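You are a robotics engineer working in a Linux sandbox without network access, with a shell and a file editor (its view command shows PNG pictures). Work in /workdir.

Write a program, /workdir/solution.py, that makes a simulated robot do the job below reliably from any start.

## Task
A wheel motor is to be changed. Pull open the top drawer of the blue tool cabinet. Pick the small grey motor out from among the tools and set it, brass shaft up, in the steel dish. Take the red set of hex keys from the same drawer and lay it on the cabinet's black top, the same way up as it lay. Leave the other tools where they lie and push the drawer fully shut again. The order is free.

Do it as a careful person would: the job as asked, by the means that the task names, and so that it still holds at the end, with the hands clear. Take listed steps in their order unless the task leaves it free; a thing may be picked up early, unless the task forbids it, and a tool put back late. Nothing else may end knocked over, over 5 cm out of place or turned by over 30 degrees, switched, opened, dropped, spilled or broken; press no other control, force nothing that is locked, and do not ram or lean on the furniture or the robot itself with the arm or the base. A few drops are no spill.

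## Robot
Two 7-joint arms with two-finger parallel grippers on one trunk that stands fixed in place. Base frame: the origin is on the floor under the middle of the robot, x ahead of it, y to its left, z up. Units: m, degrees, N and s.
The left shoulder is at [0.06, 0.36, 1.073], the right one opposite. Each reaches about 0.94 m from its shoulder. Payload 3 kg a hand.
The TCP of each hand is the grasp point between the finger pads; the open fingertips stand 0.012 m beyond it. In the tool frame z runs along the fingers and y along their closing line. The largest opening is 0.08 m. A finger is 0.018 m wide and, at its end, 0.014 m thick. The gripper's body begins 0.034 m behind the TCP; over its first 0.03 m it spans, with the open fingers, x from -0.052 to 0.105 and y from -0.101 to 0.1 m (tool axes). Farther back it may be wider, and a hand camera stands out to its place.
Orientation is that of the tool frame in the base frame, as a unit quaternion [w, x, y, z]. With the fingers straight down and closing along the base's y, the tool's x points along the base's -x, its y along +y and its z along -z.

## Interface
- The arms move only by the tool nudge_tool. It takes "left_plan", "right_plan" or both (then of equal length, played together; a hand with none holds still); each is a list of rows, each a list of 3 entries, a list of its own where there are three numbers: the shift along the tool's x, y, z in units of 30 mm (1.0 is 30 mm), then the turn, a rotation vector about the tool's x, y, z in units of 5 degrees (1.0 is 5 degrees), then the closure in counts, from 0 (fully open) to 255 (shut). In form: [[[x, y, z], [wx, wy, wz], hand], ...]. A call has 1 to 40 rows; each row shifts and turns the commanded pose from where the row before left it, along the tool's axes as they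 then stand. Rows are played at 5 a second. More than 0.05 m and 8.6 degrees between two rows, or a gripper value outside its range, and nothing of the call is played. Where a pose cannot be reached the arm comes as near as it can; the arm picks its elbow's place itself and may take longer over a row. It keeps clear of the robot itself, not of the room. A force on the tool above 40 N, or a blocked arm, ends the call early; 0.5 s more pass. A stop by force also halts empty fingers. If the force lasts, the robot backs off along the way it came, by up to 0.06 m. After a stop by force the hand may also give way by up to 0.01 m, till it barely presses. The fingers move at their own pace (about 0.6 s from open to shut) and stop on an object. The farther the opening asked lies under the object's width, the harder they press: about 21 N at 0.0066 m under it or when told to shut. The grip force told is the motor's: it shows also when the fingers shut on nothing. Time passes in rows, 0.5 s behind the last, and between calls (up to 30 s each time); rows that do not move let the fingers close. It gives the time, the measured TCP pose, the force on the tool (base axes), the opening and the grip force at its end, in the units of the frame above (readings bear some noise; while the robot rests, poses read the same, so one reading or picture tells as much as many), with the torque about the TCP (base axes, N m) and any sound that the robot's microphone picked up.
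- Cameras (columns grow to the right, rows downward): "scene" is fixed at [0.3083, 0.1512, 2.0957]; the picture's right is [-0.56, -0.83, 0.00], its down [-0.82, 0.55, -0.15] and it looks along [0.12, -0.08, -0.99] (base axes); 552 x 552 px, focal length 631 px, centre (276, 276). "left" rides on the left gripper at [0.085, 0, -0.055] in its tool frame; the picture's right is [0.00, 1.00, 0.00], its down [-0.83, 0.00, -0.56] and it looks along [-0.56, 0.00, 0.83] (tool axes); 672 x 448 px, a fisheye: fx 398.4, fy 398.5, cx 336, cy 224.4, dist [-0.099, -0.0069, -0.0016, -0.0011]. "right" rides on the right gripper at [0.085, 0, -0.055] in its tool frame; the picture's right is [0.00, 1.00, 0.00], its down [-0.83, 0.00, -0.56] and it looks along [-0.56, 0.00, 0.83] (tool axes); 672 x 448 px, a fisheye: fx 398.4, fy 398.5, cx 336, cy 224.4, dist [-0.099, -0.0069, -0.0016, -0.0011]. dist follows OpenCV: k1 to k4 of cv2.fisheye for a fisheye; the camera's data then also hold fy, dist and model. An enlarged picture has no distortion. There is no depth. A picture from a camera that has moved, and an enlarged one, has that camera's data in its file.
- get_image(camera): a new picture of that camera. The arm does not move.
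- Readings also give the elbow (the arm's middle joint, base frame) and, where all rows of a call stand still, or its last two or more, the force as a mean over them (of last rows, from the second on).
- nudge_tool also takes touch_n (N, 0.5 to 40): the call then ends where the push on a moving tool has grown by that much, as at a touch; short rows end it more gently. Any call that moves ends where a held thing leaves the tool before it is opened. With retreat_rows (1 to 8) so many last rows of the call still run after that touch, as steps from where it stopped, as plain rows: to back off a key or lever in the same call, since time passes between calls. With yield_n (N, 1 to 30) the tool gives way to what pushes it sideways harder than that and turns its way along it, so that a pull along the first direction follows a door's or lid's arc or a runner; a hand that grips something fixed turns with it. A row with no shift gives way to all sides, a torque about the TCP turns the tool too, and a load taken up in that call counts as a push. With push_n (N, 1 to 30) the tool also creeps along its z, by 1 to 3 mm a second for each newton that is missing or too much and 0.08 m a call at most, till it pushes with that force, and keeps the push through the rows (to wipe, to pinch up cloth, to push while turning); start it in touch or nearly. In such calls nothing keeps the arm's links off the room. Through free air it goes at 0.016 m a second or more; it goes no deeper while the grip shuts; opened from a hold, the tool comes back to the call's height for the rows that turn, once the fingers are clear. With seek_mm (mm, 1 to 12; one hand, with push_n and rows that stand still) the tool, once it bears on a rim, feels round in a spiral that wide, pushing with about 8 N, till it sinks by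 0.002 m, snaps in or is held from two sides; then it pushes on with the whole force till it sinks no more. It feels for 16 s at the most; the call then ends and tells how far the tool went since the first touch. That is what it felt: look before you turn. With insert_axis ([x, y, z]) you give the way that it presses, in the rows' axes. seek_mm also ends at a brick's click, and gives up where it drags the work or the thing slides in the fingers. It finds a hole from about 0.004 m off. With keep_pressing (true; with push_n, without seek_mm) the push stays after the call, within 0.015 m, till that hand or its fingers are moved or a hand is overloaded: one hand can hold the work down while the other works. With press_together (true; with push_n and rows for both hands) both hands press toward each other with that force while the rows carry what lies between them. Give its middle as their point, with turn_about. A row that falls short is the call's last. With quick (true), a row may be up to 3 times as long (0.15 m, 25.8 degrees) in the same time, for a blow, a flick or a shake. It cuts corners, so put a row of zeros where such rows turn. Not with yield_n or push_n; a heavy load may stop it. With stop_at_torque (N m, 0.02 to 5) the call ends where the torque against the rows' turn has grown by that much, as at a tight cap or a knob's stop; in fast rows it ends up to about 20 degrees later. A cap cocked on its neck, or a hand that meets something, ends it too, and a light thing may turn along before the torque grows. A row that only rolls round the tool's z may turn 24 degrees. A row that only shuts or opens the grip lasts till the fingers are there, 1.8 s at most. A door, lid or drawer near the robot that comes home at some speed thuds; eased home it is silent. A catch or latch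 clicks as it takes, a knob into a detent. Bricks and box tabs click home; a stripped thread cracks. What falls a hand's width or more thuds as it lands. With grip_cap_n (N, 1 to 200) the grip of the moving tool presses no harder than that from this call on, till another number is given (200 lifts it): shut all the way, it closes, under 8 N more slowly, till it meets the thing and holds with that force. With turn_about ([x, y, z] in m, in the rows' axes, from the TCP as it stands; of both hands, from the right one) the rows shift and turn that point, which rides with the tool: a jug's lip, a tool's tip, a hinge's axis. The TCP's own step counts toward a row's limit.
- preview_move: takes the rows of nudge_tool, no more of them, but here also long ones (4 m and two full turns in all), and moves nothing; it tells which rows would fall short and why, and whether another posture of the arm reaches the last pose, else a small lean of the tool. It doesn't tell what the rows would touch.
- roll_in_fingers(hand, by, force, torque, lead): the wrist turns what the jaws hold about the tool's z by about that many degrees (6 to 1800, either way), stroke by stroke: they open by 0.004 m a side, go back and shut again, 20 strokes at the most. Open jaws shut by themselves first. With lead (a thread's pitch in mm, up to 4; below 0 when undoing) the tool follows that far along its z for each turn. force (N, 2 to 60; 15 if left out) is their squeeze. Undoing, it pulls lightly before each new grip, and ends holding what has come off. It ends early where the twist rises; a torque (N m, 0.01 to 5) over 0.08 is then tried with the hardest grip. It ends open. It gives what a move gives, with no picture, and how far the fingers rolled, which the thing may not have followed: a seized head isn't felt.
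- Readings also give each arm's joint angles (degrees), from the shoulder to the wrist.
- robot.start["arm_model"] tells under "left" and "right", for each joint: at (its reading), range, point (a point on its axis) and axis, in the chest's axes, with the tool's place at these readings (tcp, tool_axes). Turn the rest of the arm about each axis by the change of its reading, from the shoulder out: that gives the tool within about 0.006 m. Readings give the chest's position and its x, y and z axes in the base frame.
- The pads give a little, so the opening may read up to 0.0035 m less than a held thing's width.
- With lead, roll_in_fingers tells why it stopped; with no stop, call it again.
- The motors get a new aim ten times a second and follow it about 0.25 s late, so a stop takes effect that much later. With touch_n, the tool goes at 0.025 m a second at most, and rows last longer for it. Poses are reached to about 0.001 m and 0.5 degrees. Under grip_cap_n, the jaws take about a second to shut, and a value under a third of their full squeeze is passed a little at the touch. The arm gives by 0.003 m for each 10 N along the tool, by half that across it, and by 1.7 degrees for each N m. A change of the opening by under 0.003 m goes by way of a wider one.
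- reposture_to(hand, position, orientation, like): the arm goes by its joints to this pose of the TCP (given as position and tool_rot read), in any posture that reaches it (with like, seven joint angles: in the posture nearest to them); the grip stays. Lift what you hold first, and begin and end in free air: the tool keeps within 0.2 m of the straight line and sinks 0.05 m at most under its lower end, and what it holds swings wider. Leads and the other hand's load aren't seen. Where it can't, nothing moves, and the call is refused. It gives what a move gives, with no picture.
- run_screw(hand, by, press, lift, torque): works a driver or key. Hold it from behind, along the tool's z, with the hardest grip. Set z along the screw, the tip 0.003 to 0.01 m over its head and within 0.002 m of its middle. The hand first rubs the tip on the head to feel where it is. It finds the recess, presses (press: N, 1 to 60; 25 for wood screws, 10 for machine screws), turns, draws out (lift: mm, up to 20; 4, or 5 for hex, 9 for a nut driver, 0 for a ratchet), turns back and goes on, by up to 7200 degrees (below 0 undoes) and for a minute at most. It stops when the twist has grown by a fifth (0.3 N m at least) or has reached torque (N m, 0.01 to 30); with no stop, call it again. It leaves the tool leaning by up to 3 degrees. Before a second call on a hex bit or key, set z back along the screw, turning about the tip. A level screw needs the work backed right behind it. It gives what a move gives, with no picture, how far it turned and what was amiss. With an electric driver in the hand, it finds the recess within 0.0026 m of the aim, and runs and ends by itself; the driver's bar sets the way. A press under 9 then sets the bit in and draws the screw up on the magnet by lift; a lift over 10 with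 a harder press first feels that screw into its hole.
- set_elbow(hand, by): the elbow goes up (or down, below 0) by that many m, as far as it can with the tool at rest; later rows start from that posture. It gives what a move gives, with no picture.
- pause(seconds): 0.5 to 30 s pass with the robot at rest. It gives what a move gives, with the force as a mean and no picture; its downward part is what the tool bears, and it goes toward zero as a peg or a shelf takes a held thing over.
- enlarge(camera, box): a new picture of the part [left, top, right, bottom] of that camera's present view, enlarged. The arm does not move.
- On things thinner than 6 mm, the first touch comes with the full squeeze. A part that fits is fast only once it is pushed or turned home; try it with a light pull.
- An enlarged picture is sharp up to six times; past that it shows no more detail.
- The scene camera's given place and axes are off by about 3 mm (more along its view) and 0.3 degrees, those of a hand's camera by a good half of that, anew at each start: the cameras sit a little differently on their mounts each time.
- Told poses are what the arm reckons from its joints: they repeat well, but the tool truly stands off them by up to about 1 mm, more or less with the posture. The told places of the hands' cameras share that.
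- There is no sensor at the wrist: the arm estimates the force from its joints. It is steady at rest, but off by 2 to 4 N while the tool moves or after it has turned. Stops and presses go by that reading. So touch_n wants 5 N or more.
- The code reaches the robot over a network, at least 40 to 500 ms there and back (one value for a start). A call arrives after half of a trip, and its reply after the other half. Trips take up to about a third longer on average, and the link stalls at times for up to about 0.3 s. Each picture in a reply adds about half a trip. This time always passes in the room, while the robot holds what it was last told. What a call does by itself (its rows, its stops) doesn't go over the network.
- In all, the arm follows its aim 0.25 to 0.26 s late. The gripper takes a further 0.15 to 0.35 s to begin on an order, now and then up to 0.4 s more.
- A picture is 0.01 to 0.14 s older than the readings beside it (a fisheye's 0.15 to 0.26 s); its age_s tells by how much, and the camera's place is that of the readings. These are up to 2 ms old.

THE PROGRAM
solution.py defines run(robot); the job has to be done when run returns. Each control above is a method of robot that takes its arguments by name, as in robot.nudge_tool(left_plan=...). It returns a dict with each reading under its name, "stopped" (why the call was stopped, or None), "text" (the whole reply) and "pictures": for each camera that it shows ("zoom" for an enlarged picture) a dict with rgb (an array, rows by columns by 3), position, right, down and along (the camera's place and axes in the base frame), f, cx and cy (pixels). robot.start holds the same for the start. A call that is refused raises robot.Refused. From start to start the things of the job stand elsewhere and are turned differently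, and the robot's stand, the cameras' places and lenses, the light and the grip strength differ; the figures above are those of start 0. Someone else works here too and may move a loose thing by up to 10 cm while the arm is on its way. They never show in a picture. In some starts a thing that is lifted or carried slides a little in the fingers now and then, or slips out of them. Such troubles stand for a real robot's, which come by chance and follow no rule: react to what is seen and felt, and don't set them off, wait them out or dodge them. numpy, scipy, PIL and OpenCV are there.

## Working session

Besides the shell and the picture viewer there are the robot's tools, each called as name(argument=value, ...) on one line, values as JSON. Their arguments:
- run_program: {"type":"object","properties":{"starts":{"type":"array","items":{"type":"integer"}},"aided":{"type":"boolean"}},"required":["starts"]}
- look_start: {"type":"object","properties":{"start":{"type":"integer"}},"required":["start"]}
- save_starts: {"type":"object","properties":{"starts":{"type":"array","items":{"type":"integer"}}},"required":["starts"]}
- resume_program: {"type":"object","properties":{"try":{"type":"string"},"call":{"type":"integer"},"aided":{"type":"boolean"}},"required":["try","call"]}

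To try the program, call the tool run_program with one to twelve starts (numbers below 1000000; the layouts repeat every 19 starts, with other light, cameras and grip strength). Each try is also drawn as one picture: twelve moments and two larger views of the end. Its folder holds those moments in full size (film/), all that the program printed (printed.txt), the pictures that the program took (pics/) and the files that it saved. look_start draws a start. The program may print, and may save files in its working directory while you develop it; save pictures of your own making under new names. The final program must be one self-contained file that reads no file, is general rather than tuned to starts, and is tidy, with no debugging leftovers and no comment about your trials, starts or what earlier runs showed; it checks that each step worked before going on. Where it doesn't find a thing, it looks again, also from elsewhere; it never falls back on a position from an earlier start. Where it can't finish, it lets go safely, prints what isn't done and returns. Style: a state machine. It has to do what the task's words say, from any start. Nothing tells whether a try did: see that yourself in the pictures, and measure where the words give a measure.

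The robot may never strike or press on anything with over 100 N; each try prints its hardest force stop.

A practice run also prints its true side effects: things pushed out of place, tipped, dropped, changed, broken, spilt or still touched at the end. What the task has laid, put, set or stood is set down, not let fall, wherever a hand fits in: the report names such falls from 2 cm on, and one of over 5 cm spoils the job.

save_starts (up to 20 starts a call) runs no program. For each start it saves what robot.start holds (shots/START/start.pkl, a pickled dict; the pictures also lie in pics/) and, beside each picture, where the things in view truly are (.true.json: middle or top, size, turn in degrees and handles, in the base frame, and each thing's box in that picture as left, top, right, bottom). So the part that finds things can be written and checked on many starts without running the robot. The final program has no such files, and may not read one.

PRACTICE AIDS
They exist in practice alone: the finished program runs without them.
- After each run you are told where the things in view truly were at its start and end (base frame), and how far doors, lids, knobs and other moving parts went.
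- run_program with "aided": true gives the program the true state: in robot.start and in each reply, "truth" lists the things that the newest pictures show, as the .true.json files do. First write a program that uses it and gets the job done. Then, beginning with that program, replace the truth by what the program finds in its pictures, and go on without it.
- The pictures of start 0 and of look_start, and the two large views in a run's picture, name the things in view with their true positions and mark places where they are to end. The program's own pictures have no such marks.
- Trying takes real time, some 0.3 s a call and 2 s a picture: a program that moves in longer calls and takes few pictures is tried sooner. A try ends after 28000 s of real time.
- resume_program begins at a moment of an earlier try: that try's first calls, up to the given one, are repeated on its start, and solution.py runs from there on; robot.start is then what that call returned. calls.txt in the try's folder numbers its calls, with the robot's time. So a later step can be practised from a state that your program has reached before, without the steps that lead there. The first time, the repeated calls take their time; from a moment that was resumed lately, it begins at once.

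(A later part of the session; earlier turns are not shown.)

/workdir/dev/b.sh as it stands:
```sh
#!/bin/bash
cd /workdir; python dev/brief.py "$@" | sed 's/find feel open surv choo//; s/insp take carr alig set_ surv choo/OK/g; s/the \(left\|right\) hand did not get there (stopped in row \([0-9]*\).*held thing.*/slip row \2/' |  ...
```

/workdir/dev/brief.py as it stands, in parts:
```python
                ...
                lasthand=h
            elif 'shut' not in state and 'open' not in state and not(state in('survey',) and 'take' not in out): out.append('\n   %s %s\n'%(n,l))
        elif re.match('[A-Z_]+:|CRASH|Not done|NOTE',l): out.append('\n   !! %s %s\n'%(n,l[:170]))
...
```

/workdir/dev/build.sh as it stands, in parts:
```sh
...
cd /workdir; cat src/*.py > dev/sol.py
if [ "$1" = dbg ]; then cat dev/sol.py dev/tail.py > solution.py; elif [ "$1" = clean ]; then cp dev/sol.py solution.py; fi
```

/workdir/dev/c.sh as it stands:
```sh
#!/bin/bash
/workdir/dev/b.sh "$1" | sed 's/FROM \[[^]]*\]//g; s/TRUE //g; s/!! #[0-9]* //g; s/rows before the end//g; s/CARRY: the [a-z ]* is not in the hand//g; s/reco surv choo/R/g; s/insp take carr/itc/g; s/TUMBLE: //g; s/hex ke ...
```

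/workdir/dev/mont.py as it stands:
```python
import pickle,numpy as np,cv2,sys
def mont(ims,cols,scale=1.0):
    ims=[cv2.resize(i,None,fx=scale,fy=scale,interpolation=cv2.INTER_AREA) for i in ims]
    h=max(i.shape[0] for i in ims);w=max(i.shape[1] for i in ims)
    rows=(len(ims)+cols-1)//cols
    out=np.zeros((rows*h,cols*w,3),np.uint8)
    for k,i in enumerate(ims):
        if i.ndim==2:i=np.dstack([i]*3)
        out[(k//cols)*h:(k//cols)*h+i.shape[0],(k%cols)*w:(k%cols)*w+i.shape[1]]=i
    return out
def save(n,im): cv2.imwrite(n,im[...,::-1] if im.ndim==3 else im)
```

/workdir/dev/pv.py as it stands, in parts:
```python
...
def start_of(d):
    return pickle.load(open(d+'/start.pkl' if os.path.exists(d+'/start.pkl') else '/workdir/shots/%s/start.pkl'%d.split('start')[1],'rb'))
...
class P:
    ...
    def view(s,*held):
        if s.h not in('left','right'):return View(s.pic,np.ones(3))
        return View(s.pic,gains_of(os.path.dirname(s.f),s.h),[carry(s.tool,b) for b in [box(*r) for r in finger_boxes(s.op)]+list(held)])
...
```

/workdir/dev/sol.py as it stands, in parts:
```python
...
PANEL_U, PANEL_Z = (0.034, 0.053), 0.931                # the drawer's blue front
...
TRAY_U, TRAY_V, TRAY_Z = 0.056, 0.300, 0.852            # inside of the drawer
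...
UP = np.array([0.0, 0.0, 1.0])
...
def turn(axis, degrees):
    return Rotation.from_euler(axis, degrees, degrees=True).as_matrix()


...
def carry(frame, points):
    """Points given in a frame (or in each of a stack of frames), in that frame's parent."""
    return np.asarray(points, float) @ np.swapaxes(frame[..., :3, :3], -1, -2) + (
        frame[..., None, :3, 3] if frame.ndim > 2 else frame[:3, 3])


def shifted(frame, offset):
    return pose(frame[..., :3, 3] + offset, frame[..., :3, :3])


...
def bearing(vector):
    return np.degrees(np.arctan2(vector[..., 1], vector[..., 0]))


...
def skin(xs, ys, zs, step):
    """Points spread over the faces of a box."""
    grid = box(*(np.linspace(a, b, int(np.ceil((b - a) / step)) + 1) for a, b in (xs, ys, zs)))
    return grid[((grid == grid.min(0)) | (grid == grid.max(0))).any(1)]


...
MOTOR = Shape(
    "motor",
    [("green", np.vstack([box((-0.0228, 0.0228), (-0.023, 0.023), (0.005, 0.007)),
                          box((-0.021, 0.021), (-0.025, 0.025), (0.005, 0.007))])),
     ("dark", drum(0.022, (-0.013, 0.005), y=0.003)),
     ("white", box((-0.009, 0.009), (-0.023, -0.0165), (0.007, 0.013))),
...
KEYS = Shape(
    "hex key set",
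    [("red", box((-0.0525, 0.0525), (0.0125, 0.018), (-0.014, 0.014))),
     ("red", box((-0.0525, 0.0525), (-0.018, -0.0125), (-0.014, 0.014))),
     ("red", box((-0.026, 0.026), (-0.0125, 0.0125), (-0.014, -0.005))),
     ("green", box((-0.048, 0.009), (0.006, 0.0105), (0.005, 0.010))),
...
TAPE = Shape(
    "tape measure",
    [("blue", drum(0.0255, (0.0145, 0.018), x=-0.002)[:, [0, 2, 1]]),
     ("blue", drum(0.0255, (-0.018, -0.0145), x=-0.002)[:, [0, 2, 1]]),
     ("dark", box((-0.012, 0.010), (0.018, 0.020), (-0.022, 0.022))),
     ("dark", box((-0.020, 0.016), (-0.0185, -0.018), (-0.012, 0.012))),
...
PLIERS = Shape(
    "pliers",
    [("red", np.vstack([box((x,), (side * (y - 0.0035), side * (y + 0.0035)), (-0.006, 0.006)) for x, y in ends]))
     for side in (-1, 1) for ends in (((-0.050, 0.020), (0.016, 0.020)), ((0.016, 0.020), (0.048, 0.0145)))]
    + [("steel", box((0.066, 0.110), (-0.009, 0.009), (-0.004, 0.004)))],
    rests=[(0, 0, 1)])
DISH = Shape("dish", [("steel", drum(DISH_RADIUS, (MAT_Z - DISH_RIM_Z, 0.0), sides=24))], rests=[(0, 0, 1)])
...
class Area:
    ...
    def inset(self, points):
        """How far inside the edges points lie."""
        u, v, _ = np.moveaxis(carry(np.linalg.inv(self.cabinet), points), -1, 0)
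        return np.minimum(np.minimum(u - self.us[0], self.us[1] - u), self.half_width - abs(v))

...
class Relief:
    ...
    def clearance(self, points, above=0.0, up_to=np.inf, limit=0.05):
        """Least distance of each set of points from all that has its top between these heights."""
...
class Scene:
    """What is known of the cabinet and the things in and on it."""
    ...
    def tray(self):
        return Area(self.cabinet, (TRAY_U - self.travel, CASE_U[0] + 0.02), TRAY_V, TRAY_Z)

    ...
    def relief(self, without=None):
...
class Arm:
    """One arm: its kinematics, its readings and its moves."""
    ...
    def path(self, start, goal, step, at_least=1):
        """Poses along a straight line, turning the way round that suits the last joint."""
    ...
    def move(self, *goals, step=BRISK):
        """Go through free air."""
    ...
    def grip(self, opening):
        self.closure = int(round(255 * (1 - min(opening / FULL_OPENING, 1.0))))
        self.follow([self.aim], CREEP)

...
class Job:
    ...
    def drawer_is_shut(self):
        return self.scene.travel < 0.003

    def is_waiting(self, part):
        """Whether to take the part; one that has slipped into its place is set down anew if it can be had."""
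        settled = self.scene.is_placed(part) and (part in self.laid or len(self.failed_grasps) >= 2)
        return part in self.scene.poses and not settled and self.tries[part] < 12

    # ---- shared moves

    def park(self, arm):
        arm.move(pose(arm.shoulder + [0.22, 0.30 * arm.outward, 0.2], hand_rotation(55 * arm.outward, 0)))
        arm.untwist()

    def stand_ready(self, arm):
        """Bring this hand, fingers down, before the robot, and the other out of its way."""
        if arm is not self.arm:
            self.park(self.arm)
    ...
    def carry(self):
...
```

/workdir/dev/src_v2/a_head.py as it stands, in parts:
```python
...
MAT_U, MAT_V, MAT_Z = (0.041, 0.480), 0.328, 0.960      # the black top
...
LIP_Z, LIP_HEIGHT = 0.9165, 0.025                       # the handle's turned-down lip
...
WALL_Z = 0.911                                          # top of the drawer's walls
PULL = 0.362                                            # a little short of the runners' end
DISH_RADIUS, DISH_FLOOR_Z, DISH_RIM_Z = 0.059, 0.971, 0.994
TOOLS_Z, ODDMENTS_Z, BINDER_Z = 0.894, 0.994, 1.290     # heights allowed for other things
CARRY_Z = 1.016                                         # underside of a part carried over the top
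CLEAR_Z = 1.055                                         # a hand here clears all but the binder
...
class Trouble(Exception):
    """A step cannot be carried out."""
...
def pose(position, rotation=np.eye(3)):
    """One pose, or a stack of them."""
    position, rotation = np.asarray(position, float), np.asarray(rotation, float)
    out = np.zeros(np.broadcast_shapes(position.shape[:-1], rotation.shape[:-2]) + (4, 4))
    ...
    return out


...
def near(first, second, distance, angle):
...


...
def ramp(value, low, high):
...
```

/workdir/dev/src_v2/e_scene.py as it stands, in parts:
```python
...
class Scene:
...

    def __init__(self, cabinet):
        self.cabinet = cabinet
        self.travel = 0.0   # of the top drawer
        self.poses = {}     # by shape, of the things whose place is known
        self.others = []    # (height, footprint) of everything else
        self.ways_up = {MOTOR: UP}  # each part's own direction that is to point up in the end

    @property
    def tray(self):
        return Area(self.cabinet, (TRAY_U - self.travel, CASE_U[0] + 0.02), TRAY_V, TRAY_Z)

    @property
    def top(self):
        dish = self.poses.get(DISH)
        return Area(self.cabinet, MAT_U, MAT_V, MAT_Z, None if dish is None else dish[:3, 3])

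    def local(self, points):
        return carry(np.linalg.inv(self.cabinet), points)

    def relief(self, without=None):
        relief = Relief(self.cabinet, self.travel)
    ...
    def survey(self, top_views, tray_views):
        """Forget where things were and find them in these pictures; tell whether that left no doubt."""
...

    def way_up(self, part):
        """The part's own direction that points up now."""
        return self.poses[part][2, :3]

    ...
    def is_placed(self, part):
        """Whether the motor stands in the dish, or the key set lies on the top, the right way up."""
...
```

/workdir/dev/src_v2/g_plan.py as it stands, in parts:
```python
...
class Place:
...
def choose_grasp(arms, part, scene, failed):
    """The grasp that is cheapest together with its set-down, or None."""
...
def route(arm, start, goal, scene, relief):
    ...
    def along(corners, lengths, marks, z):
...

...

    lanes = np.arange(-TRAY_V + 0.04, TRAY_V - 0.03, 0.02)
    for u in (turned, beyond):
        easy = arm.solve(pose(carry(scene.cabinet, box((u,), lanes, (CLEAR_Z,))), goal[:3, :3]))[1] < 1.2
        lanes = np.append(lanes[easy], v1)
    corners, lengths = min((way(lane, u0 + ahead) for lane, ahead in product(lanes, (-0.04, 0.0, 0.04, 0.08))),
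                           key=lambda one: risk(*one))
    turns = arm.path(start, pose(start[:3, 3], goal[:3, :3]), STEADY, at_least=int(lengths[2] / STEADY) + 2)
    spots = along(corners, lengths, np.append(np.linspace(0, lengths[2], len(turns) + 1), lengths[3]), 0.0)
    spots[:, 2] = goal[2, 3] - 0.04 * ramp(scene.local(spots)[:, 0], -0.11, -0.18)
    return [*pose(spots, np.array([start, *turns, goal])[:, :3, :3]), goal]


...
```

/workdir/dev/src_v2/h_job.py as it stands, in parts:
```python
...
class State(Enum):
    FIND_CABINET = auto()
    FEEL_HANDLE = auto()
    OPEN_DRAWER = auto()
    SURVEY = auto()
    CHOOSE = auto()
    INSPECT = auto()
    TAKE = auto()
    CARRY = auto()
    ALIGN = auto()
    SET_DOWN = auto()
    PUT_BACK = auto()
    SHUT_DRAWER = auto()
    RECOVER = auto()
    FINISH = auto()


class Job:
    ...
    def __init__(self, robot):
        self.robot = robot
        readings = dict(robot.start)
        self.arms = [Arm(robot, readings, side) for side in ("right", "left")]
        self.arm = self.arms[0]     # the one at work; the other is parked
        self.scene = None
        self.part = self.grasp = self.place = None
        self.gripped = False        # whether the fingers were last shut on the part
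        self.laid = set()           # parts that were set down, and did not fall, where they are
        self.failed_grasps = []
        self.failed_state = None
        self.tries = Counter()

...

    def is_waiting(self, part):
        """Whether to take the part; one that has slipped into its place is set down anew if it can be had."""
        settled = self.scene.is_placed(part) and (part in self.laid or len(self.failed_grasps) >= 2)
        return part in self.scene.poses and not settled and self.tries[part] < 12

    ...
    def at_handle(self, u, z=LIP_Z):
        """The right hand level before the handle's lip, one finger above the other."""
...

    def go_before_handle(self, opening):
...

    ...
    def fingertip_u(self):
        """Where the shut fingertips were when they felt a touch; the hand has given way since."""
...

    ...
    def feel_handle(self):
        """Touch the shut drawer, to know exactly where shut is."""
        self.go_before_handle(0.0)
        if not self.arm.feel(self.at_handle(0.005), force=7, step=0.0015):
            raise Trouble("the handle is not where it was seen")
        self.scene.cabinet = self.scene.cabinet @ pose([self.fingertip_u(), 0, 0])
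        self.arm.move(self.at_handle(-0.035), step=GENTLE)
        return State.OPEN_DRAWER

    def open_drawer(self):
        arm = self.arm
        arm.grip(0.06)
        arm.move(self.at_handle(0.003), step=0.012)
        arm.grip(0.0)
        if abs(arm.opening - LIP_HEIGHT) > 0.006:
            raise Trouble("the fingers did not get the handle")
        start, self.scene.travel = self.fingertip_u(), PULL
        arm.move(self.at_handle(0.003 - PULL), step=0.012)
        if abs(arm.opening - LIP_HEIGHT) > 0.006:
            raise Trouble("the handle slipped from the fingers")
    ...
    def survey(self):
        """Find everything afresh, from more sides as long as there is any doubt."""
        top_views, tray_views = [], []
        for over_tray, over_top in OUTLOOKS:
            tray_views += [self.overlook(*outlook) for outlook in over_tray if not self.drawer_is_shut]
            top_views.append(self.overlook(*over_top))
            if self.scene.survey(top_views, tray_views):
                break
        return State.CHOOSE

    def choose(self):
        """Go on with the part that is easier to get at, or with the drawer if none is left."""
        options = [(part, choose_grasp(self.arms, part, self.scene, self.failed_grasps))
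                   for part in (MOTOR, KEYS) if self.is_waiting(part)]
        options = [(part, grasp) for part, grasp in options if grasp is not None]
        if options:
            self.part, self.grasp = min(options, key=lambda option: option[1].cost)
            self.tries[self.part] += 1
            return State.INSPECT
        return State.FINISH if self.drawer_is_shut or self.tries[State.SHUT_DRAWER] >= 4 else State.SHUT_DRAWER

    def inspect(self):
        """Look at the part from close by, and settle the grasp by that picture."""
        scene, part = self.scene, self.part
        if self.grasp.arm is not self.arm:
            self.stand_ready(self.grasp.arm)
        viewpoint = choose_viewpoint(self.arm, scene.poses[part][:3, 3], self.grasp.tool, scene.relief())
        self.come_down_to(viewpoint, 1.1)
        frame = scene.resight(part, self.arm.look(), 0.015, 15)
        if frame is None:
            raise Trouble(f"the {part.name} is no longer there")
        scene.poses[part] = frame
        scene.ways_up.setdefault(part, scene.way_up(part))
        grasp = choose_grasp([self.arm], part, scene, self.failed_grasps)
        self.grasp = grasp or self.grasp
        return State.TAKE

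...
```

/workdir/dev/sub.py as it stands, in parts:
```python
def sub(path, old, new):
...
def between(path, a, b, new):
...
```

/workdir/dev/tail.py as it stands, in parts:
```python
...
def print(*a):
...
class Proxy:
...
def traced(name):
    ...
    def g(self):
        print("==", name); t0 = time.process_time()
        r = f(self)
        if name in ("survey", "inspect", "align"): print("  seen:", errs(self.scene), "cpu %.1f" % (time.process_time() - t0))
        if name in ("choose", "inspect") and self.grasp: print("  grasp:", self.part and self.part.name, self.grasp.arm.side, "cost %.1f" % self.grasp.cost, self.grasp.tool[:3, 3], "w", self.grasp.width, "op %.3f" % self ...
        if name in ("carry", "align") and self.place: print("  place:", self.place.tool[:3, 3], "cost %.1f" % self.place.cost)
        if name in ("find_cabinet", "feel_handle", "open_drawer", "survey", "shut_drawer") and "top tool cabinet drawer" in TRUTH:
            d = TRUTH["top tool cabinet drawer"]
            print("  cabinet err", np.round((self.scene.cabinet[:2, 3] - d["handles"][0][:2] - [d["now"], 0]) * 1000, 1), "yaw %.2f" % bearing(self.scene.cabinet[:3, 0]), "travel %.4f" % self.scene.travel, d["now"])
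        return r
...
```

```bash
cd /workdir && cat dev/sub.py && python - <<'E'
import sys;sys.path.insert(0,'dev')
from sub import *
sub('src/a_head.py','''PULL = 0.362                                            # a little short of the runners' end
''','''PULL = 0.362                                            # a little short of the runners' end
LEAST_PULL = 0.240                                      # while parts are taken out
ROOMY_U = -0.100                                        # up to here the hand may turn in the drawer
''')
sub('src/e_scene.py','''    def way_up(self, part):
''','''    def spare_travel(self, parts):
        """How far the drawer could go in, and still leave the hand room round those of these parts that it holds."""
        depths = [u for u, _, z in (self.local(self.poses[part][:3, 3]) for part in parts) if z < MAT_Z]
        return min(ROOMY_U - max(depths), self.travel - LEAST_PULL) if depths else 0.0

    def way_up(self, part):
''')
sub('src/g_plan.py','''    spots = along(corners, lengths, np.append(np.linspace(0, lengths[2], len(turns) + 1), lengths[3]), 0.0)
    spots[:, 2] = goal[2, 3] - 0.04 * ramp(scene.local(spots)[:, 0], -0.11, -0.18)
    return [*pose(spots, np.array([start, *turns, goal])[:, :3, :3]), goal]
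''','''    marks = [*np.linspace(0, lengths[2], len(turns) + 1), min(lengths[2] + 0.06, lengths[3]), lengths[3]]
    spots = along(corners, lengths, marks, goal[2, 3])
    spots[:, 2] -= 0.04 * ramp(scene.local(spots)[:, 0], -0.05, ROOMY_U)
    return [*pose(spots, np.array([start, *turns, goal, goal])[:, :3, :3]), goal]
''')
J='src/h_job.py'
sub(J,'''    OPEN_DRAWER = auto()
''','''    SLIDE_DRAWER = auto()
''')
sub(J,'''        self.part = self.grasp = self.place = None
''','''        self.sure = False           # whether the last survey left no doubt
        self.wanted_travel = PULL   # of the drawer
        self.part = self.grasp = self.place = None
''')
sub(J,'''    def is_waiting(self, part):
''','''    @property
    def drawer_is_out(self):
        return self.scene.travel > PULL - 0.01

    def is_waiting(self, part):
''')
sub(J,'''        return State.OPEN_DRAWER

    def open_drawer(self):
        arm = self.arm
        arm.grip(0.06)
        arm.move(self.at_handle(0.003), step=0.012)
        arm.grip(0.0)
        if abs(arm.opening - LIP_HEIGHT) > 0.006:
            raise Trouble("the fingers did not get the handle")
        start, self.scene.travel = self.fingertip_u(), PULL
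        arm.move(self.at_handle(0.003 - PULL), step=0.012)
''','''        return State.SLIDE_DRAWER

    def slide_drawer(self):
        """Take the handle and bring the drawer out as far as is wanted."""
        arm, travel = self.arms[0], self.scene.travel
        if not near(arm.aim, self.at_handle(-travel), 0.05, 5):
            self.go_before_handle(0.06)
        arm.grip(0.06)
        arm.move(self.at_handle(0.003 - travel), step=0.012)
        arm.grip(0.0)
        if abs(arm.opening - LIP_HEIGHT) > 0.006:
            raise Trouble("the fingers did not get the handle")
        start, self.scene.travel = self.fingertip_u() + travel, PULL
        arm.move(self.at_handle(0.003 - self.wanted_travel), step=0.012)
''')
sub(J,'''            if self.scene.survey(top_views, tray_views):
                break
''','''            self.sure = self.scene.survey(top_views, tray_views)
            if self.sure or not (self.drawer_is_out or self.drawer_is_shut):
                break
''')
between(J,'    def choose(self):','    def inspect(self):','''    def choose(self):
        """Go on with a part, the deeper one if it is about as easy to get at, or with the drawer."""
        scene = self.scene
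        waiting = [part for part in (MOTOR, KEYS) if self.is_waiting(part)]
        options = [(part, choose_grasp(self.arms, part, scene, self.failed_grasps)) for part in waiting]
        options = [(part, grasp) for part, grasp in options if grasp is not None]
        if not options and (self.drawer_is_out or scene.is_placed(MOTOR) and scene.is_placed(KEYS)):
            self.wanted_travel = 0.0
        if self.wanted_travel > 0 and self.tries[State.SLIDE_DRAWER] < 12:
            # With the drawer eased in, the way is shorter, and what falls under the top's edge can be drawn out.
            spare = scene.spare_travel(waiting) if options and self.sure else -PULL
            if spare > 0.04 and self.tries[State.SLIDE_DRAWER] < 7 or spare < -0.03 and not self.drawer_is_out:
                self.wanted_travel = scene.travel - spare if spare > 0 else PULL
                return State.SLIDE_DRAWER
        if options:
            self.part, self.grasp = min(options, key=lambda one: one[1].cost - 20 * scene.local(one[1].tool[:3, 3])[0])
            self.tries[self.part] += 1
            return State.INSPECT
        return State.FINISH if self.drawer_is_shut or self.tries[State.SHUT_DRAWER] >= 6 else State.SHUT_DRAWER

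''')
s=open(J).read().replace('State.OPEN_DRAWER','State.SLIDE_DRAWER');open(J,'w').write(s)
s=open('dev/tail.py').read().replace('"open_drawer"','"slide_drawer"');open('dev/tail.py','w').write(s)
s=open('dev/brief.py').read().replace("'open' not in state","'slide' not in state");open('dev/brief.py','w').write(s)
E
sed -n '/    def slide_drawer/,/    def inspect/p' src/h_job.py; sed -n '/    def shut_drawer/,/    def finish/p' src/h_job.py
```

```text
def sub(path, old, new):
    path='/workdir/'+path
    s=open(path).read(); assert s.count(old)==1,(path,old,s.count(old)); open(path,'w').write(s.replace(old,new))
def between(path, a, b, new):
    path='/workdir/'+path
    s=open(path).read(); assert s.count(a)==1,(path,a,s.count(a)); i=s.index(a); j=s.index(b,i) if b else len(s)
    open(path,'w').write(s[:i]+new+s[j:])
    def slide_drawer(self):
        """Take the handle and bring the drawer out as far as is wanted."""
        arm, travel = self.arms[0], self.scene.travel
        if not near(arm.aim, self.at_handle(-travel), 0.05, 5):
            self.go_before_handle(0.06)
        arm.grip(0.06)
        arm.move(self.at_handle(0.003 - travel), step=0.012)
        arm.grip(0.0)
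        if abs(arm.opening - LIP_HEIGHT) > 0.006:
            raise Trouble("the fingers did not get the handle")
        start, self.scene.travel = self.fingertip_u() + travel, PULL
        arm.move(self.at_handle(0.003 - self.wanted_travel), step=0.012)
        if abs(arm.opening - LIP_HEIGHT) > 0.006:
            raise Trouble("the handle slipped from the fingers")
        self.scene.travel = start - self.fingertip_u()
        arm.grip(0.06)
        self.leave_handle()
        return State.SURVEY

    def survey(self):
        """Find everything afresh, from more sides as long as there is any doubt."""
        top_views, tray_views = [], []
        for over_tray, over_top in OUTLOOKS:
            tray_views += [self.overlook(*outlook) for outlook in over_tray if not self.drawer_is_shut]
            top_views.append(self.overlook(*over_top))
            self.sure = self.scene.survey(top_views, tray_views)
            if self.sure or not (self.drawer_is_out or self.drawer_is_shut):
                break
        return State.CHOOSE

    def choose(self):
        """Go on with a part, the deeper one if it is about as easy to get at, or with the drawer."""
        scene = self.scene
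        waiting = [part for part in (MOTOR, KEYS) if self.is_waiting(part)]
        options = [(part, choose_grasp(self.arms, part, scene, self.failed_grasps)) for part in waiting]
        options = [(part, grasp) for part, grasp in options if grasp is not None]
        if not options and (self.drawer_is_out or scene.is_placed(MOTOR) and scene.is_placed(KEYS)):
            self.wanted_travel = 0.0
        if self.wanted_travel > 0 and self.tries[State.SLIDE_DRAWER] < 12:
            # With the drawer eased in, the way is shorter, and what falls under the top's edge can be drawn out.
            spare = scene.spare_travel(waiting) if options and self.sure else -PULL
            if spare > 0.04 and self.tries[State.SLIDE_DRAWER] < 7 or spare < -0.03 and not self.drawer_is_out:
                self.wanted_travel = scene.travel - spare if spare > 0 else PULL
                return State.SLIDE_DRAWER
        if options:
            self.part, self.grasp = min(options, key=lambda one: one[1].cost - 20 * scene.local(one[1].tool[:3, 3])[0])
            self.tries[self.part] += 1
            return State.INSPECT
        return State.FINISH if self.drawer_is_shut or self.tries[State.SHUT_DRAWER] >= 6 else State.SHUT_DRAWER

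    def inspect(self):
    def shut_drawer(self):
        self.go_before_handle(0.0)
        arm = self.arm
        if not arm.feel(self.at_handle(-0.06), force=15, step=0.01):
            arm.feel(self.at_handle(0.0), force=22)
        self.scene.travel = -self.fingertip_u()
        self.leave_handle()
        return State.SURVEY if self.tries[State.SURVEY] else State.FEEL_HANDLE

    def recover(self):
        """Get the hand free and empty, then take the job up again where that makes sense."""
        arm, failed = self.arm, self.failed_state
        if failed is State.FIND_CABINET:
            return State.FIND_CABINET
        if failed in (State.FEEL_HANDLE, State.SLIDE_DRAWER, State.SHUT_DRAWER):
            arm.grip(0.06)
            if arm.aim[2, 2] > -0.3:
                self.leave_handle()
            return {State.FEEL_HANDLE: State.FIND_CABINET, State.SLIDE_DRAWER: State.SHUT_DRAWER,
                    State.SHUT_DRAWER: State.CHOOSE}[failed]
        arm.rest()
        if self.holding and failed is not State.PUT_BACK:
            return State.PUT_BACK
        if self.holding:
            arm.feel(at_height(arm.aim, TRAY_Z), step=0.004)
            self.let_go()
        self.gripped = False
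        self.withdraw()
        return State.SURVEY

    def finish(self):
```

```bash
cd /workdir && python - <<'E'
import sys;sys.path.insert(0,'dev')
from sub import *
J='src/h_job.py'
between(J,'    def choose(self):','    def inspect(self):','''    def choose(self):
        """Go on with a part (the deeper one, if it is about as easy to get at) or with the drawer."""
        scene = self.scene
        waiting = [part for part in (MOTOR, KEYS) if self.is_waiting(part)]
        options = [(part, choose_grasp(self.arms, part, scene, self.failed_grasps)) for part in waiting]
        options = [(part, grasp) for part, grasp in options if grasp is not None]
        if not options and (self.drawer_is_out or all(map(scene.is_placed, (MOTOR, KEYS)))):
            self.wanted_travel = 0.0
        travel = self.better_travel(waiting if options else []) if self.wanted_travel else None
        if travel is not None:
            self.wanted_travel = travel
            return State.SLIDE_DRAWER
        if options:
            self.part, self.grasp = min(options, key=lambda one: one[1].cost - 20 * scene.local(one[1].tool[:3, 3])[0])
            self.tries[self.part] += 1
            return State.INSPECT
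        return State.FINISH if self.drawer_is_shut or self.tries[State.SHUT_DRAWER] >= 6 else State.SHUT_DRAWER

''')
sub(J,'''    # ---- shared moves
''','''    def better_travel(self, parts):
        """How far out the drawer should be for taking these parts, or None if it may stay.

        Eased in, it makes their way shorter, and what falls under the top's edge can be drawn out
        again. It comes right out if a part is in doubt or out of reach."""
        slides = self.tries[State.SLIDE_DRAWER]
        spare = self.scene.spare_travel(parts) if parts and self.sure else -PULL
        if spare > 0.04 and slides < 7:
            return self.scene.travel - spare
        return PULL if spare < -0.03 and slides < 12 and not self.drawer_is_out else None

    # ---- shared moves
''')
E
sed -i "s/s\/find feel open surv choo\/\/;/s\/find feel slid surv choo\/\/; s\/slid surv choo\/S\/g;/" dev/b.sh; dev/build.sh dbg; awk 'length>120' dev/sol.py
```

```text
(no output)
```

run_program(starts=[63,49,67,68,69,70], aided=true)

```text
start 63: the program ran to its end; ended at 327 s after 130 calls; force stops 0; side effects: none; picture: runs/028_start63/film.png
truly, at the start (base frame, m): top tool cabinet drawer middle [0.761, 0.0, 0.872], slid to 0.0 (shut 0.0, open 0.375); weigh dish top [0.848, 0.097, 0.971], turned 94.0 degrees; tool cabinet top top [0.86, 0.0, 0.96], turned -90.0 degrees; ring binder middle [0.92, 0.28, 1.119], turned -90.0 degrees; weighing dish middle [0.848, 0.097, 0.977], turned 94.0 degrees
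truly, at the end (base frame, m): top tool cabinet drawer middle [0.761, 0.0, 0.872], slid to -0.0 (shut 0.0, open 0.375); spare wheel motor middle [0.849, 0.097, 0.984], turned 90.0 degrees; weigh dish top [0.848, 0.097, 0.971], turned 94.0 degrees; hex key set middle [0.937, -0.179, 0.866], turned -47.0 degrees; tool cabinet top top [0.86, 0.0, 0.96], turned -90.0 degrees
truly, parts that move: top tool cabinet drawer slides from 0 (shut) to 375 (open) mm: 0 at the start, 0 to 360.8 on the way, -0 at the end; second tool cabinet drawer slides from 0 (shut) to 375 (open) mm: 0 at the start, 0 to 0 on the way, 0 at the end; third tool cabinet drawer slides from 0 (shut) to 375 (open) mm: 0 at the start, 0 to 0 on the way, 0 at the end; fourth tool cabinet drawer slides from 0 (shut) to 375 (open) mm: 0 at the start, 0 to 0 on the way, 0 at the end; motor shaft turns from 0 (shut) to 360 (open) degrees: -0 at the start, -0 to -0 on the way, 0 at the end

start 49: the program ran to its end; ended at 508 s after 229 calls; force stops 0; side effects: none; picture: runs/028_start49/film.png
truly, at the start (base frame, m): top tool cabinet drawer middle [0.761, 0.0, 0.872], slid to 0.0 (shut 0.0, open 0.375); weigh dish top [0.858, 0.1, 0.971], turned -154.0 degrees; tool cabinet top top [0.86, 0.0, 0.96], turned -90.0 degrees; solder reel middle [0.95, -0.2, 0.972], turned 180.0 degrees
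truly, at the end (base frame, m): top tool cabinet drawer middle [0.761, 0.0, 0.872], slid to -0.0 (shut 0.0, open 0.375); spare wheel motor middle [0.857, 0.098, 0.984], turned 90.0 degrees; weigh dish top [0.858, 0.1, 0.971], turned -154.0 degrees; hex key set middle [0.729, -0.241, 0.974], turned 165.0 degrees; tool cabinet top top [0.86, 0.0, 0.96], turned -90.0 degrees
truly, parts that move: top tool cabinet drawer slides from 0 (shut) to 375 (open) mm: 0 at the start, 0 to 360.9 on the way, -0 at the end; second tool cabinet drawer slides from 0 (shut) to 375 (open) mm: 0 at the start, 0 to 0 on the way, 0 at the end; third tool cabinet drawer slides from 0 (shut) to 375 (open) mm: 0 at the start, 0 to 0 on the way, 0 at the end; fourth tool cabinet drawer slides from 0 (shut) to 375 (open) mm: 0 at the start, 0 to 0 on the way, 0 at the end; motor shaft turns from 0 (shut) to 360 (open) degrees: -0 at the start, -0 to -0 on the way, 0 at the end

start 67: the program ran to its end; ended at 385 s after 163 calls; force stops 0; side effects: none; picture: runs/028_start67/film.png
truly, at the start (base frame, m): top tool cabinet drawer middle [0.761, 0.1, 0.872], slid to 0.0 (shut 0.0, open 0.375); weigh dish top [0.849, 0.04, 0.971], turned -76.0 degrees; tool cabinet top top [0.86, 0.1, 0.96], turned -90.0 degrees; ring binder middle [0.92, 0.38, 1.119], turned -90.0 degrees; weighing dish middle [0.849, 0.04, 0.977], turned -76.0 degrees
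truly, at the end (base frame, m): top tool cabinet drawer middle [0.761, 0.1, 0.872], slid to -0.0 (shut 0.0, open 0.375); spare wheel motor middle [0.852, 0.039, 0.984], turned -90.0 degrees; weigh dish top [0.849, 0.04, 0.971], turned -76.0 degrees; hex key set middle [0.733, 0.186, 0.974], turned -165.0 degrees; tool cabinet top top [0.86, 0.1, 0.96], turned -90.0 degrees
truly, parts that move: top tool cabinet drawer slides from 0 (shut) to 375 (open) mm: 0 at the start, 0 to 361.1 on the way, -0 at the end; second tool cabinet drawer slides from 0 (shut) to 375 (open) mm: 0 at the start, 0 to 0 on the way, 0 at the end; third tool cabinet drawer slides from 0 (shut) to 375 (open) mm: 0 at the start, 0 to 0 on the way, 0 at the end; fourth tool cabinet drawer slides from 0 (shut) to 375 (open) mm: 0 at the start, 0 to 0 on the way, 0 at the end; motor shaft turns from 0 (shut) to 360 (open) degrees: -0 at the start, -0 to -0 on the way, 0 at the end

start 68: the program ran to its end; ended at 363 s after 153 calls; force stops 0; side effects: none; picture: runs/028_start68/film.png
truly, at the start (base frame, m): top tool cabinet drawer middle [0.761, 0.0, 0.872], slid to 0.0 (shut 0.0, open 0.375); weigh dish top [0.858, 0.1, 0.971], turned -154.0 degrees; tool cabinet top top [0.86, 0.0, 0.96], turned -90.0 degrees; solder reel middle [0.95, -0.2, 0.972], turned 180.0 degrees; solder reel middle [1.0, -0.27, 0.972], turned 180.0 degrees; ring binder middle [0.92, 0.28, 1.119], turned -90.0 degrees
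truly, at the end (base frame, m): top tool cabinet drawer middle [0.761, 0.0, 0.872], slid to -0.0 (shut 0.0, open 0.375); spare wheel motor middle [0.858, 0.101, 0.984], turned 90.0 degrees; weigh dish top [0.858, 0.1, 0.971], turned -154.0 degrees; hex key set middle [0.728, -0.246, 0.974], turned 165.0 degrees; tool cabinet top top [0.86, 0.0, 0.96], turned -90.0 degrees
truly, parts that move: top tool cabinet drawer slides from 0 (shut) to 375 (open) mm: 0 at the start, 0 to 360.4 on the way, -0 at the end; second tool cabinet drawer slides from 0 (shut) to 375 (open) mm: 0 at the start, 0 to 0 on the way, 0 at the end; third tool cabinet drawer slides from 0 (shut) to 375 (open) mm: 0 at the start, 0 to 0 on the way, 0 at the end; fourth tool cabinet drawer slides from 0 (shut) to 375 (open) mm: 0 at the start, 0 to 0 on the way, 0 at the end; motor shaft turns from 0 (shut) to 360 (open) degrees: 0 at the start, 0 to 0 on the way, -0 at the end

start 69: the program ran to its end; ended at 368 s after 143 calls; force stops 0; side effects: none; picture: runs/028_start69/film.png
truly, at the start (base frame, m): top tool cabinet drawer middle [0.761, 0.05, 0.872], slid to 0.0 (shut 0.0, open 0.375); weigh dish top [0.71, 0.115, 0.971], turned 111.0 degrees; tool cabinet top top [0.86, 0.05, 0.96], turned -90.0 degrees; weighing dish middle [0.71, 0.115, 0.977], turned 111.0 degrees; ring binder middle [0.92, 0.33, 1.119], turned -90.0 degrees
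truly, at the end (base frame, m): top tool cabinet drawer middle [0.761, 0.05, 0.872], slid to -0.0 (shut 0.0, open 0.375); spare wheel motor middle [0.71, 0.114, 0.984], turned -15.0 degrees; weigh dish top [0.71, 0.115, 0.971], turned 111.0 degrees; hex key set middle [0.727, -0.193, 0.974], turned -15.0 degrees; tool cabinet top top [0.86, 0.05, 0.96], turned -90.0 degrees
truly, parts that move: top tool cabinet drawer slides from 0 (shut) to 375 (open) mm: 0 at the start, 0 to 360.3 on the way, -0 at the end; second tool cabinet drawer slides from 0 (shut) to 375 (open) mm: 0 at the start, 0 to 0 on the way, 0 at the end; third tool cabinet drawer slides from 0 (shut) to 375 (open) mm: 0 at the start, 0 to 0 on the way, 0 at the end; fourth tool cabinet drawer slides from 0 (shut) to 375 (open) mm: 0 at the start, 0 to 0 on the way, 0 at the end; motor shaft turns from 0 (shut) to 360 (open) degrees: 0 at the start, 0 to 0 on the way, -0 at the end

start 70: the program ran to its end; ended at 323 s after 140 calls; force stops 0; side effects: none; picture: runs/028_start70/film.png
truly, at the start (base frame, m): top tool cabinet drawer middle [0.711, 0.05, 0.872], slid to 0.0 (shut 0.0, open 0.375); weigh dish top [0.653, -0.006, 0.971], turned -19.0 degrees; tool cabinet top top [0.81, 0.05, 0.96], turned -90.0 degrees; weighing dish middle [0.653, -0.006, 0.977], turned -19.0 degrees; ring binder middle [0.87, 0.33, 1.119], turned -90.0 degrees; second tool cabinet drawer middle [0.711, 0.05, 0.779], slid to 0.0 (shut 0.0, open 0.375); solder reel middle [0.9, -0.15, 0.972], turned 180.0 degrees; solder reel middle [0.95, -0.22, 0.972], turned 180.0 degrees; parts bin middle [0.845, -0.5, 0.862], turned -90.0 degrees
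truly, at the end (base frame, m): top tool cabinet drawer middle [0.711, 0.05, 0.872], slid to -0.0 (shut 0.0, open 0.375); spare wheel motor middle [0.653, -0.005, 0.984], turned -105.0 degrees; weigh dish top [0.653, -0.006, 0.971], turned -19.0 degrees; hex key set middle [0.669, 0.155, 0.974], turned 180.0 degrees; tool cabinet top top [0.81, 0.05, 0.96], turned -90.0 degrees
truly, parts that move: top tool cabinet drawer slides from 0 (shut) to 375 (open) mm: 0 at the start, 0 to 359.8 on the way, -0 at the end; second tool cabinet drawer slides from 0 (shut) to 375 (open) mm: 0 at the start, 0 to 0 on the way, 0 at the end; third tool cabinet drawer slides from 0 (shut) to 375 (open) mm: 0 at the start, 0 to 0 on the way, 0 at the end; fourth tool cabinet drawer slides from 0 (shut) to 375 (open) mm: 0 at the start, 0 to 0 on the way, 0 at the end; motor shaft turns from 0 (shut) to 360 (open) degrees: 0 at the start, 0 to 0 on the way, 0 at the end
```

```bash
cd /workdir && dev/c.sh '028*' 1500; grep -h 'cabinet err' runs/028_start69/log.txt | cut -c1-80; grep -h 'seen' runs/028_start69/log.txt | cut -c1-150
```

```text
028_start49 S OK S itc #117 spare w [0.543, 0.046, 0.865] yaw 84.0 tilt 0 CARRY: slip row 36 R S S OK END
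028_start63 itc #42 hex key [0.489, -0.207, 0.866] yaw -48.0 tilt 0 CARRY: slip row 14 R insp take #58 hex key [0.496, -0.204, 0.866] yaw -47.0 tilt 0 #58 hex key [0.575, -0.179, 0.866] yaw -47.0 tilt 0 TAKE: the keys is no longer there R OK END Not done: the keys does not lie right way up on the top.

028_start67 S OK itc #104 hex key [0.499, -0.141, 0.866] yaw -148.0 tilt 0 CARRY: slip row 8 R OK END
028_start68 S OK S OK END
028_start69 S OK OK END
028_start70 S OK OK END
  cabinet err [ 0.7 -2.5] yaw -0.18 travel 0.0000 0.0
  cabinet err [-0.5 -2.5] yaw -0.18 travel 0.0000 -0.0
  cabinet err [-0.8 -2.5] yaw -0.18 travel 0.3603 0.3603
  cabinet err [-0.8 -2.5] yaw -0.18 travel 0.3603 0.3603
  cabinet err [-0.2 -2.5] yaw -0.18 travel 0.2627 0.2627
  cabinet err [-0.2 -2.5] yaw -0.18 travel 0.2627 0.2627
  cabinet err [-0.2 -2.5] yaw -0.18 travel 0.2627 0.2627
  cabinet err [-0.2 -2.5] yaw -0.18 travel 0.2627 0.2627
  cabinet err [-0.5 -2.5] yaw -0.18 travel -0.0002 -0.0
  cabinet err [-0.5 -2.5] yaw -0.18 travel -0.0002 -0.0
  seen: dish [ 1. -1.] 0 t0/0 | hex  [-0. -1.] -1 t0/0 | moto [ 2. -0.] -2 t0/0 | tape [-1. -0.] -0 t0/1 cpu 8.8
  seen: dish [ 2. -1.] 0 t0/0 | hex  [ 1. -0.] -1 t0/0 | moto [ 1. -1.] -0 t0/0 | tape [ 1. -0.] -0 t0/1 cpu 8.8
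  seen: dish [ 2. -1.] 0 t0/0 | hex  [ 1. -0.] -1 t0/0 | moto [-2.  1.] -0 t0/0 | tape [ 1. -0.] -0 t0/1 cpu 1.3
  seen: dish [-2.  0.] 0 t0/0 | hex  [ 1. -0.] -1 t0/0 | moto [-260.  -74.] 5 t0/4 | tape [ 1. -0.] -0 t0/1 cpu 0.2
  seen: dish [ 1. -3.] 0 t0/0 | hex  [ 2. -6.] -1 t0/0 | moto [ 1. -2.] -0 t0/0 | tape [-0. -2.] 2 t0/1 cpu 6.7
  seen: dish [ 1. -3.] 0 t0/0 | hex  [1. 1.] -1 t0/0 | moto [ 1. -2.] -0 t0/0 | tape [-0. -2.] 2 t0/1 cpu 3.1
  seen: dish [ 1. -3.] 0 t0/0 | hex  [-231.  -14.] -12 t0/7 | moto [ 1. -2.] -0 t0/0 | tape [-0. -2.] 2 t0/1 cpu 0.2
  seen: dish [ 1. -1.] 0 t0/0 | hex  [ 2. -1.] -1 t0/0 | moto [ 0. -1.] 1 t0/0 | tape [-0. -0.] 0 t0/1 cpu 4.2
  seen: dish [ 1. -1.] 0 t0/0 | hex  [ 1. -1.] -1 t0/0 | moto [ 0. -1.] 1 t0/0 cpu 2.9
```

```bash
cd /workdir && ls runs/028_start63/*.pkl | tr '\n' ' ' | sed 's/runs.028_start63.p//g; s/.pkl//g'; python dev/pv.py 028_start63:64,67
```

```text
006 025 028 031 034 037 048 051 054 057 060 065 068 071 080 083 090 098 101 104 121 124 127 runs/028_start63/start Traceback (most recent call last):
  File "/workdir/dev/pv.py", line 27, in <module>
    for n in ns.split(','): ims.append(get(run,int(n)).pic['rgb'])
                                       ~~~^^^^^^^^^^^^
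  File "/workdir/dev/pv.py", line 22, in get
    def get(run,n): return P(glob.glob('/workdir/runs/%s/p%03d.pkl'%(run,n))[0])
                             ~~~~~~~~~~~~~~~~~~~~~~~~~~~~~~~~~~~~~~~~~~~~~~~^^^
IndexError: list index out of range
```

View /workdir/dev/m.png

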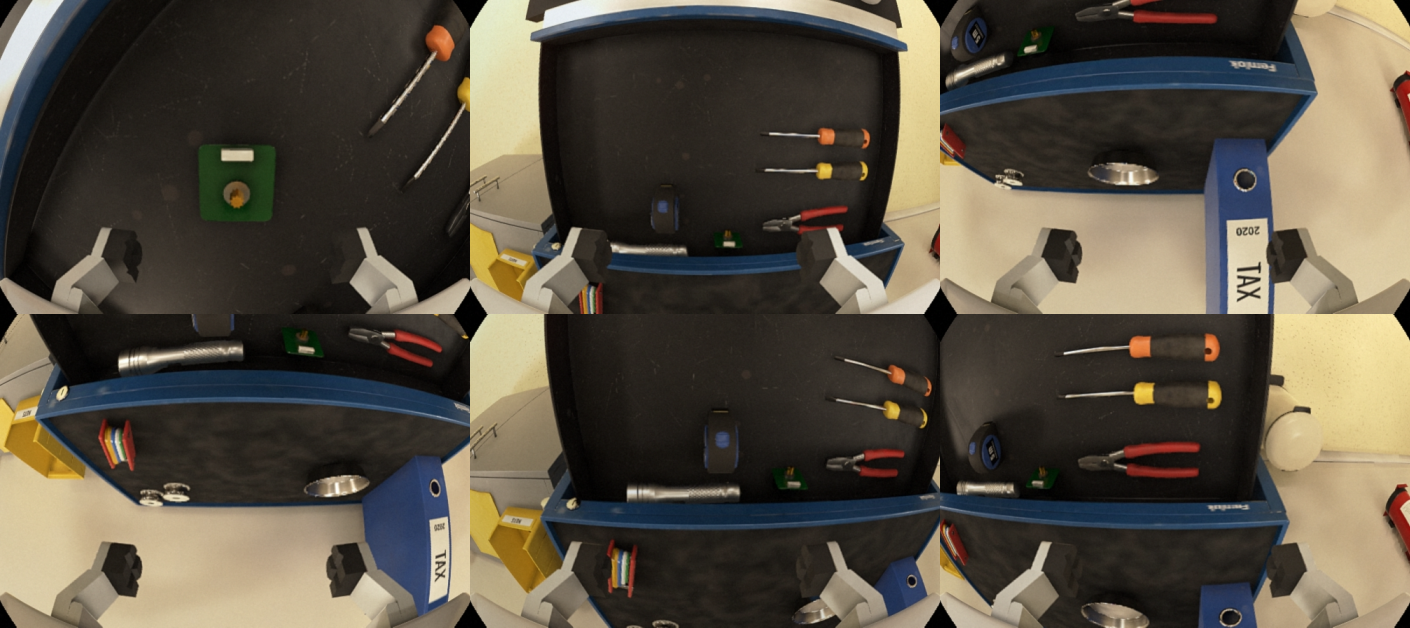

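```bash
cd /workdir && python dev/pv.py 028_start63:65,68
```

```text
(no output)
```

View /workdir/dev/m.png

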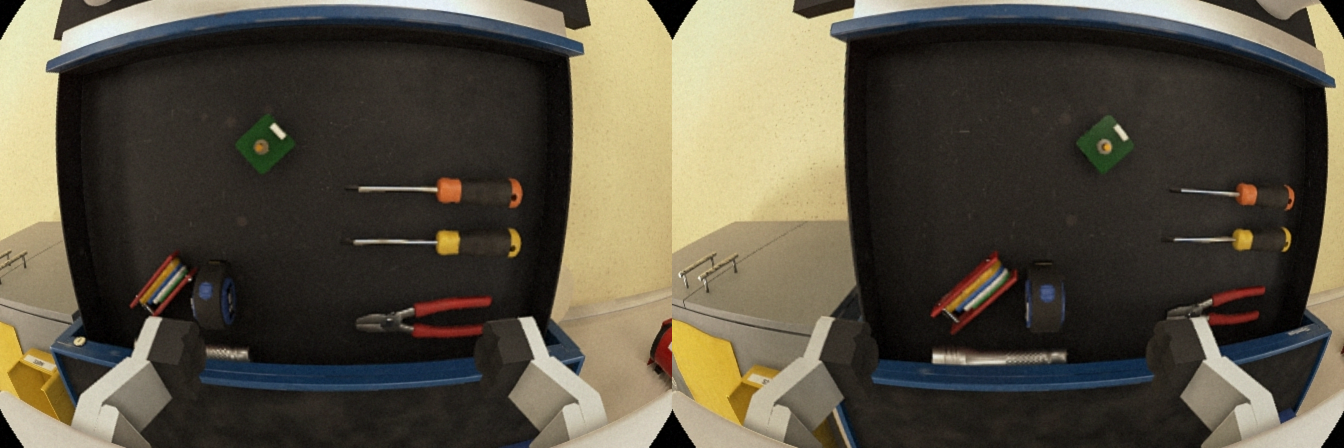

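```bash
cd /workdir && cat > dev/scenes.py <<'E'
import sys,glob,pickle,os;sys.path.insert(0,'/workdir/dev')
from pv import *
SH={s.name:s for s in (MOTOR,KEYS,TAPE,PLIERS,DISH)}
def build():
    done={}
    for d in sorted(glob.glob('/workdir/runs/02[27]_start*')):
        k=int(d.split('start')[1])%19
        if k in done: continue
        ps=[P(f) for f in sorted(glob.glob(d+'/p0*.pkl'))[1:4]]
        sc=ps[2].scene; sc.survey([ps[2].view()],[p.view() for p in ps[:2]])
        done[k]=(d,sc.cabinet,sc.travel,{s.name:f for s,f in sc.poses.items()},sc.others)
    pickle.dump(done,open('/workdir/dev/scenes.pkl','wb'))
def load(k):
    d,cab,tr,poses,others=pickle.load(open('/workdir/dev/scenes.pkl','rb'))[k]
    sc=Scene(cab);sc.travel=tr;sc.poses={SH[n]:f for n,f in poses.items()};sc.others=others;sc.ways_up[KEYS]=UP
    r=dict(start_of(d));return sc,[Arm(None,r,s) for s in('right','left')]
def moved(sc,part,rng,lo=0.06,hi=0.10,anyyaw=False):
    rel=sc.relief(without=part);f0=sc.poses[part]
    pts=skin(*zip(part.corners.min(0),part.corners.max(0)),0.01)
    for _ in range(200):
        a=rng.uniform(0,6.283);f=shifted(f0,rng.uniform(lo,hi)*np.array([np.cos(a),np.sin(a),0]))
        if anyyaw: f=f@pose([0,0,0],turn('z',rng.uniform(0,360)))
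        p=carry(f,pts)
        if sc.tray.inset(p).min()>0.002 and rel.clearance(p[None],TRAY_Z+0.002,PANEL_Z)[0]>0.002: return f
if __name__=='__main__': build()
E
python dev/scenes.py; cat > dev/t25.py <<'E'
from scenes import *
import time
rng=np.random.default_rng(int(sys.argv[1]));out=[];n=Counter();t0=time.time()
for rep in range(4):
  for k in range(19):
    for part in (MOTOR,KEYS):
        sc,arms=load(k);f=moved(sc,part,rng)
        if f is None: continue
        sc.poses[part]=f;g=choose_grasp(arms,part,sc,[])
        c='none' if g is None else 'poor' if g.cost>6 else 'ok'
        n[part.name,c]+=1
        if c!='ok': out.append((k,part.name,f,c))
print(n,time.time()-t0)
for k,nm,f,c in out:
    if c=='none': print(k,nm,np.round(load(k)[0].local(f[:3,3])[:2]*100),round(bearing(f[:3,0])),end='; ')
pickle.dump(out,open('/workdir/dev/hard%s.pkl'%sys.argv[1],'wb'))
E
cd dev; (OMP_NUM_THREADS=1 python t25.py 1 > o1.txt &  OMP_NUM_THREADS=1 python t25.py 2 > o2.txt; wait); cat o1.txt o2.txt
```

```text
Counter({('motor', 'ok'): 74, ('hex key set', 'ok'): 71, ('hex key set', 'poor'): 3, ('motor', 'none'): 2, ('hex key set', 'none'): 2}) 315.70646238327026
4 motor [-26.  25.] 2; 15 hex key set [-20. -28.] -176; 15 hex key set [-18. -27.] -176; 18 motor [-26. -25.] 150; Counter({('motor', 'ok'): 74, ('hex key set', 'ok'): 72, ('hex key set', 'none'): 3, ('motor', 'none'): 1, ('hex key set', 'poor'): 1, ('motor', 'poor'): 1}) 333.86810994148254
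6 hex key set [ -4. -20.] -87; 4 motor [-25.  27.] 2; 6 hex key set [ -1. -22.] -87; 15 hex key set [-15. -27.] -176; 
```

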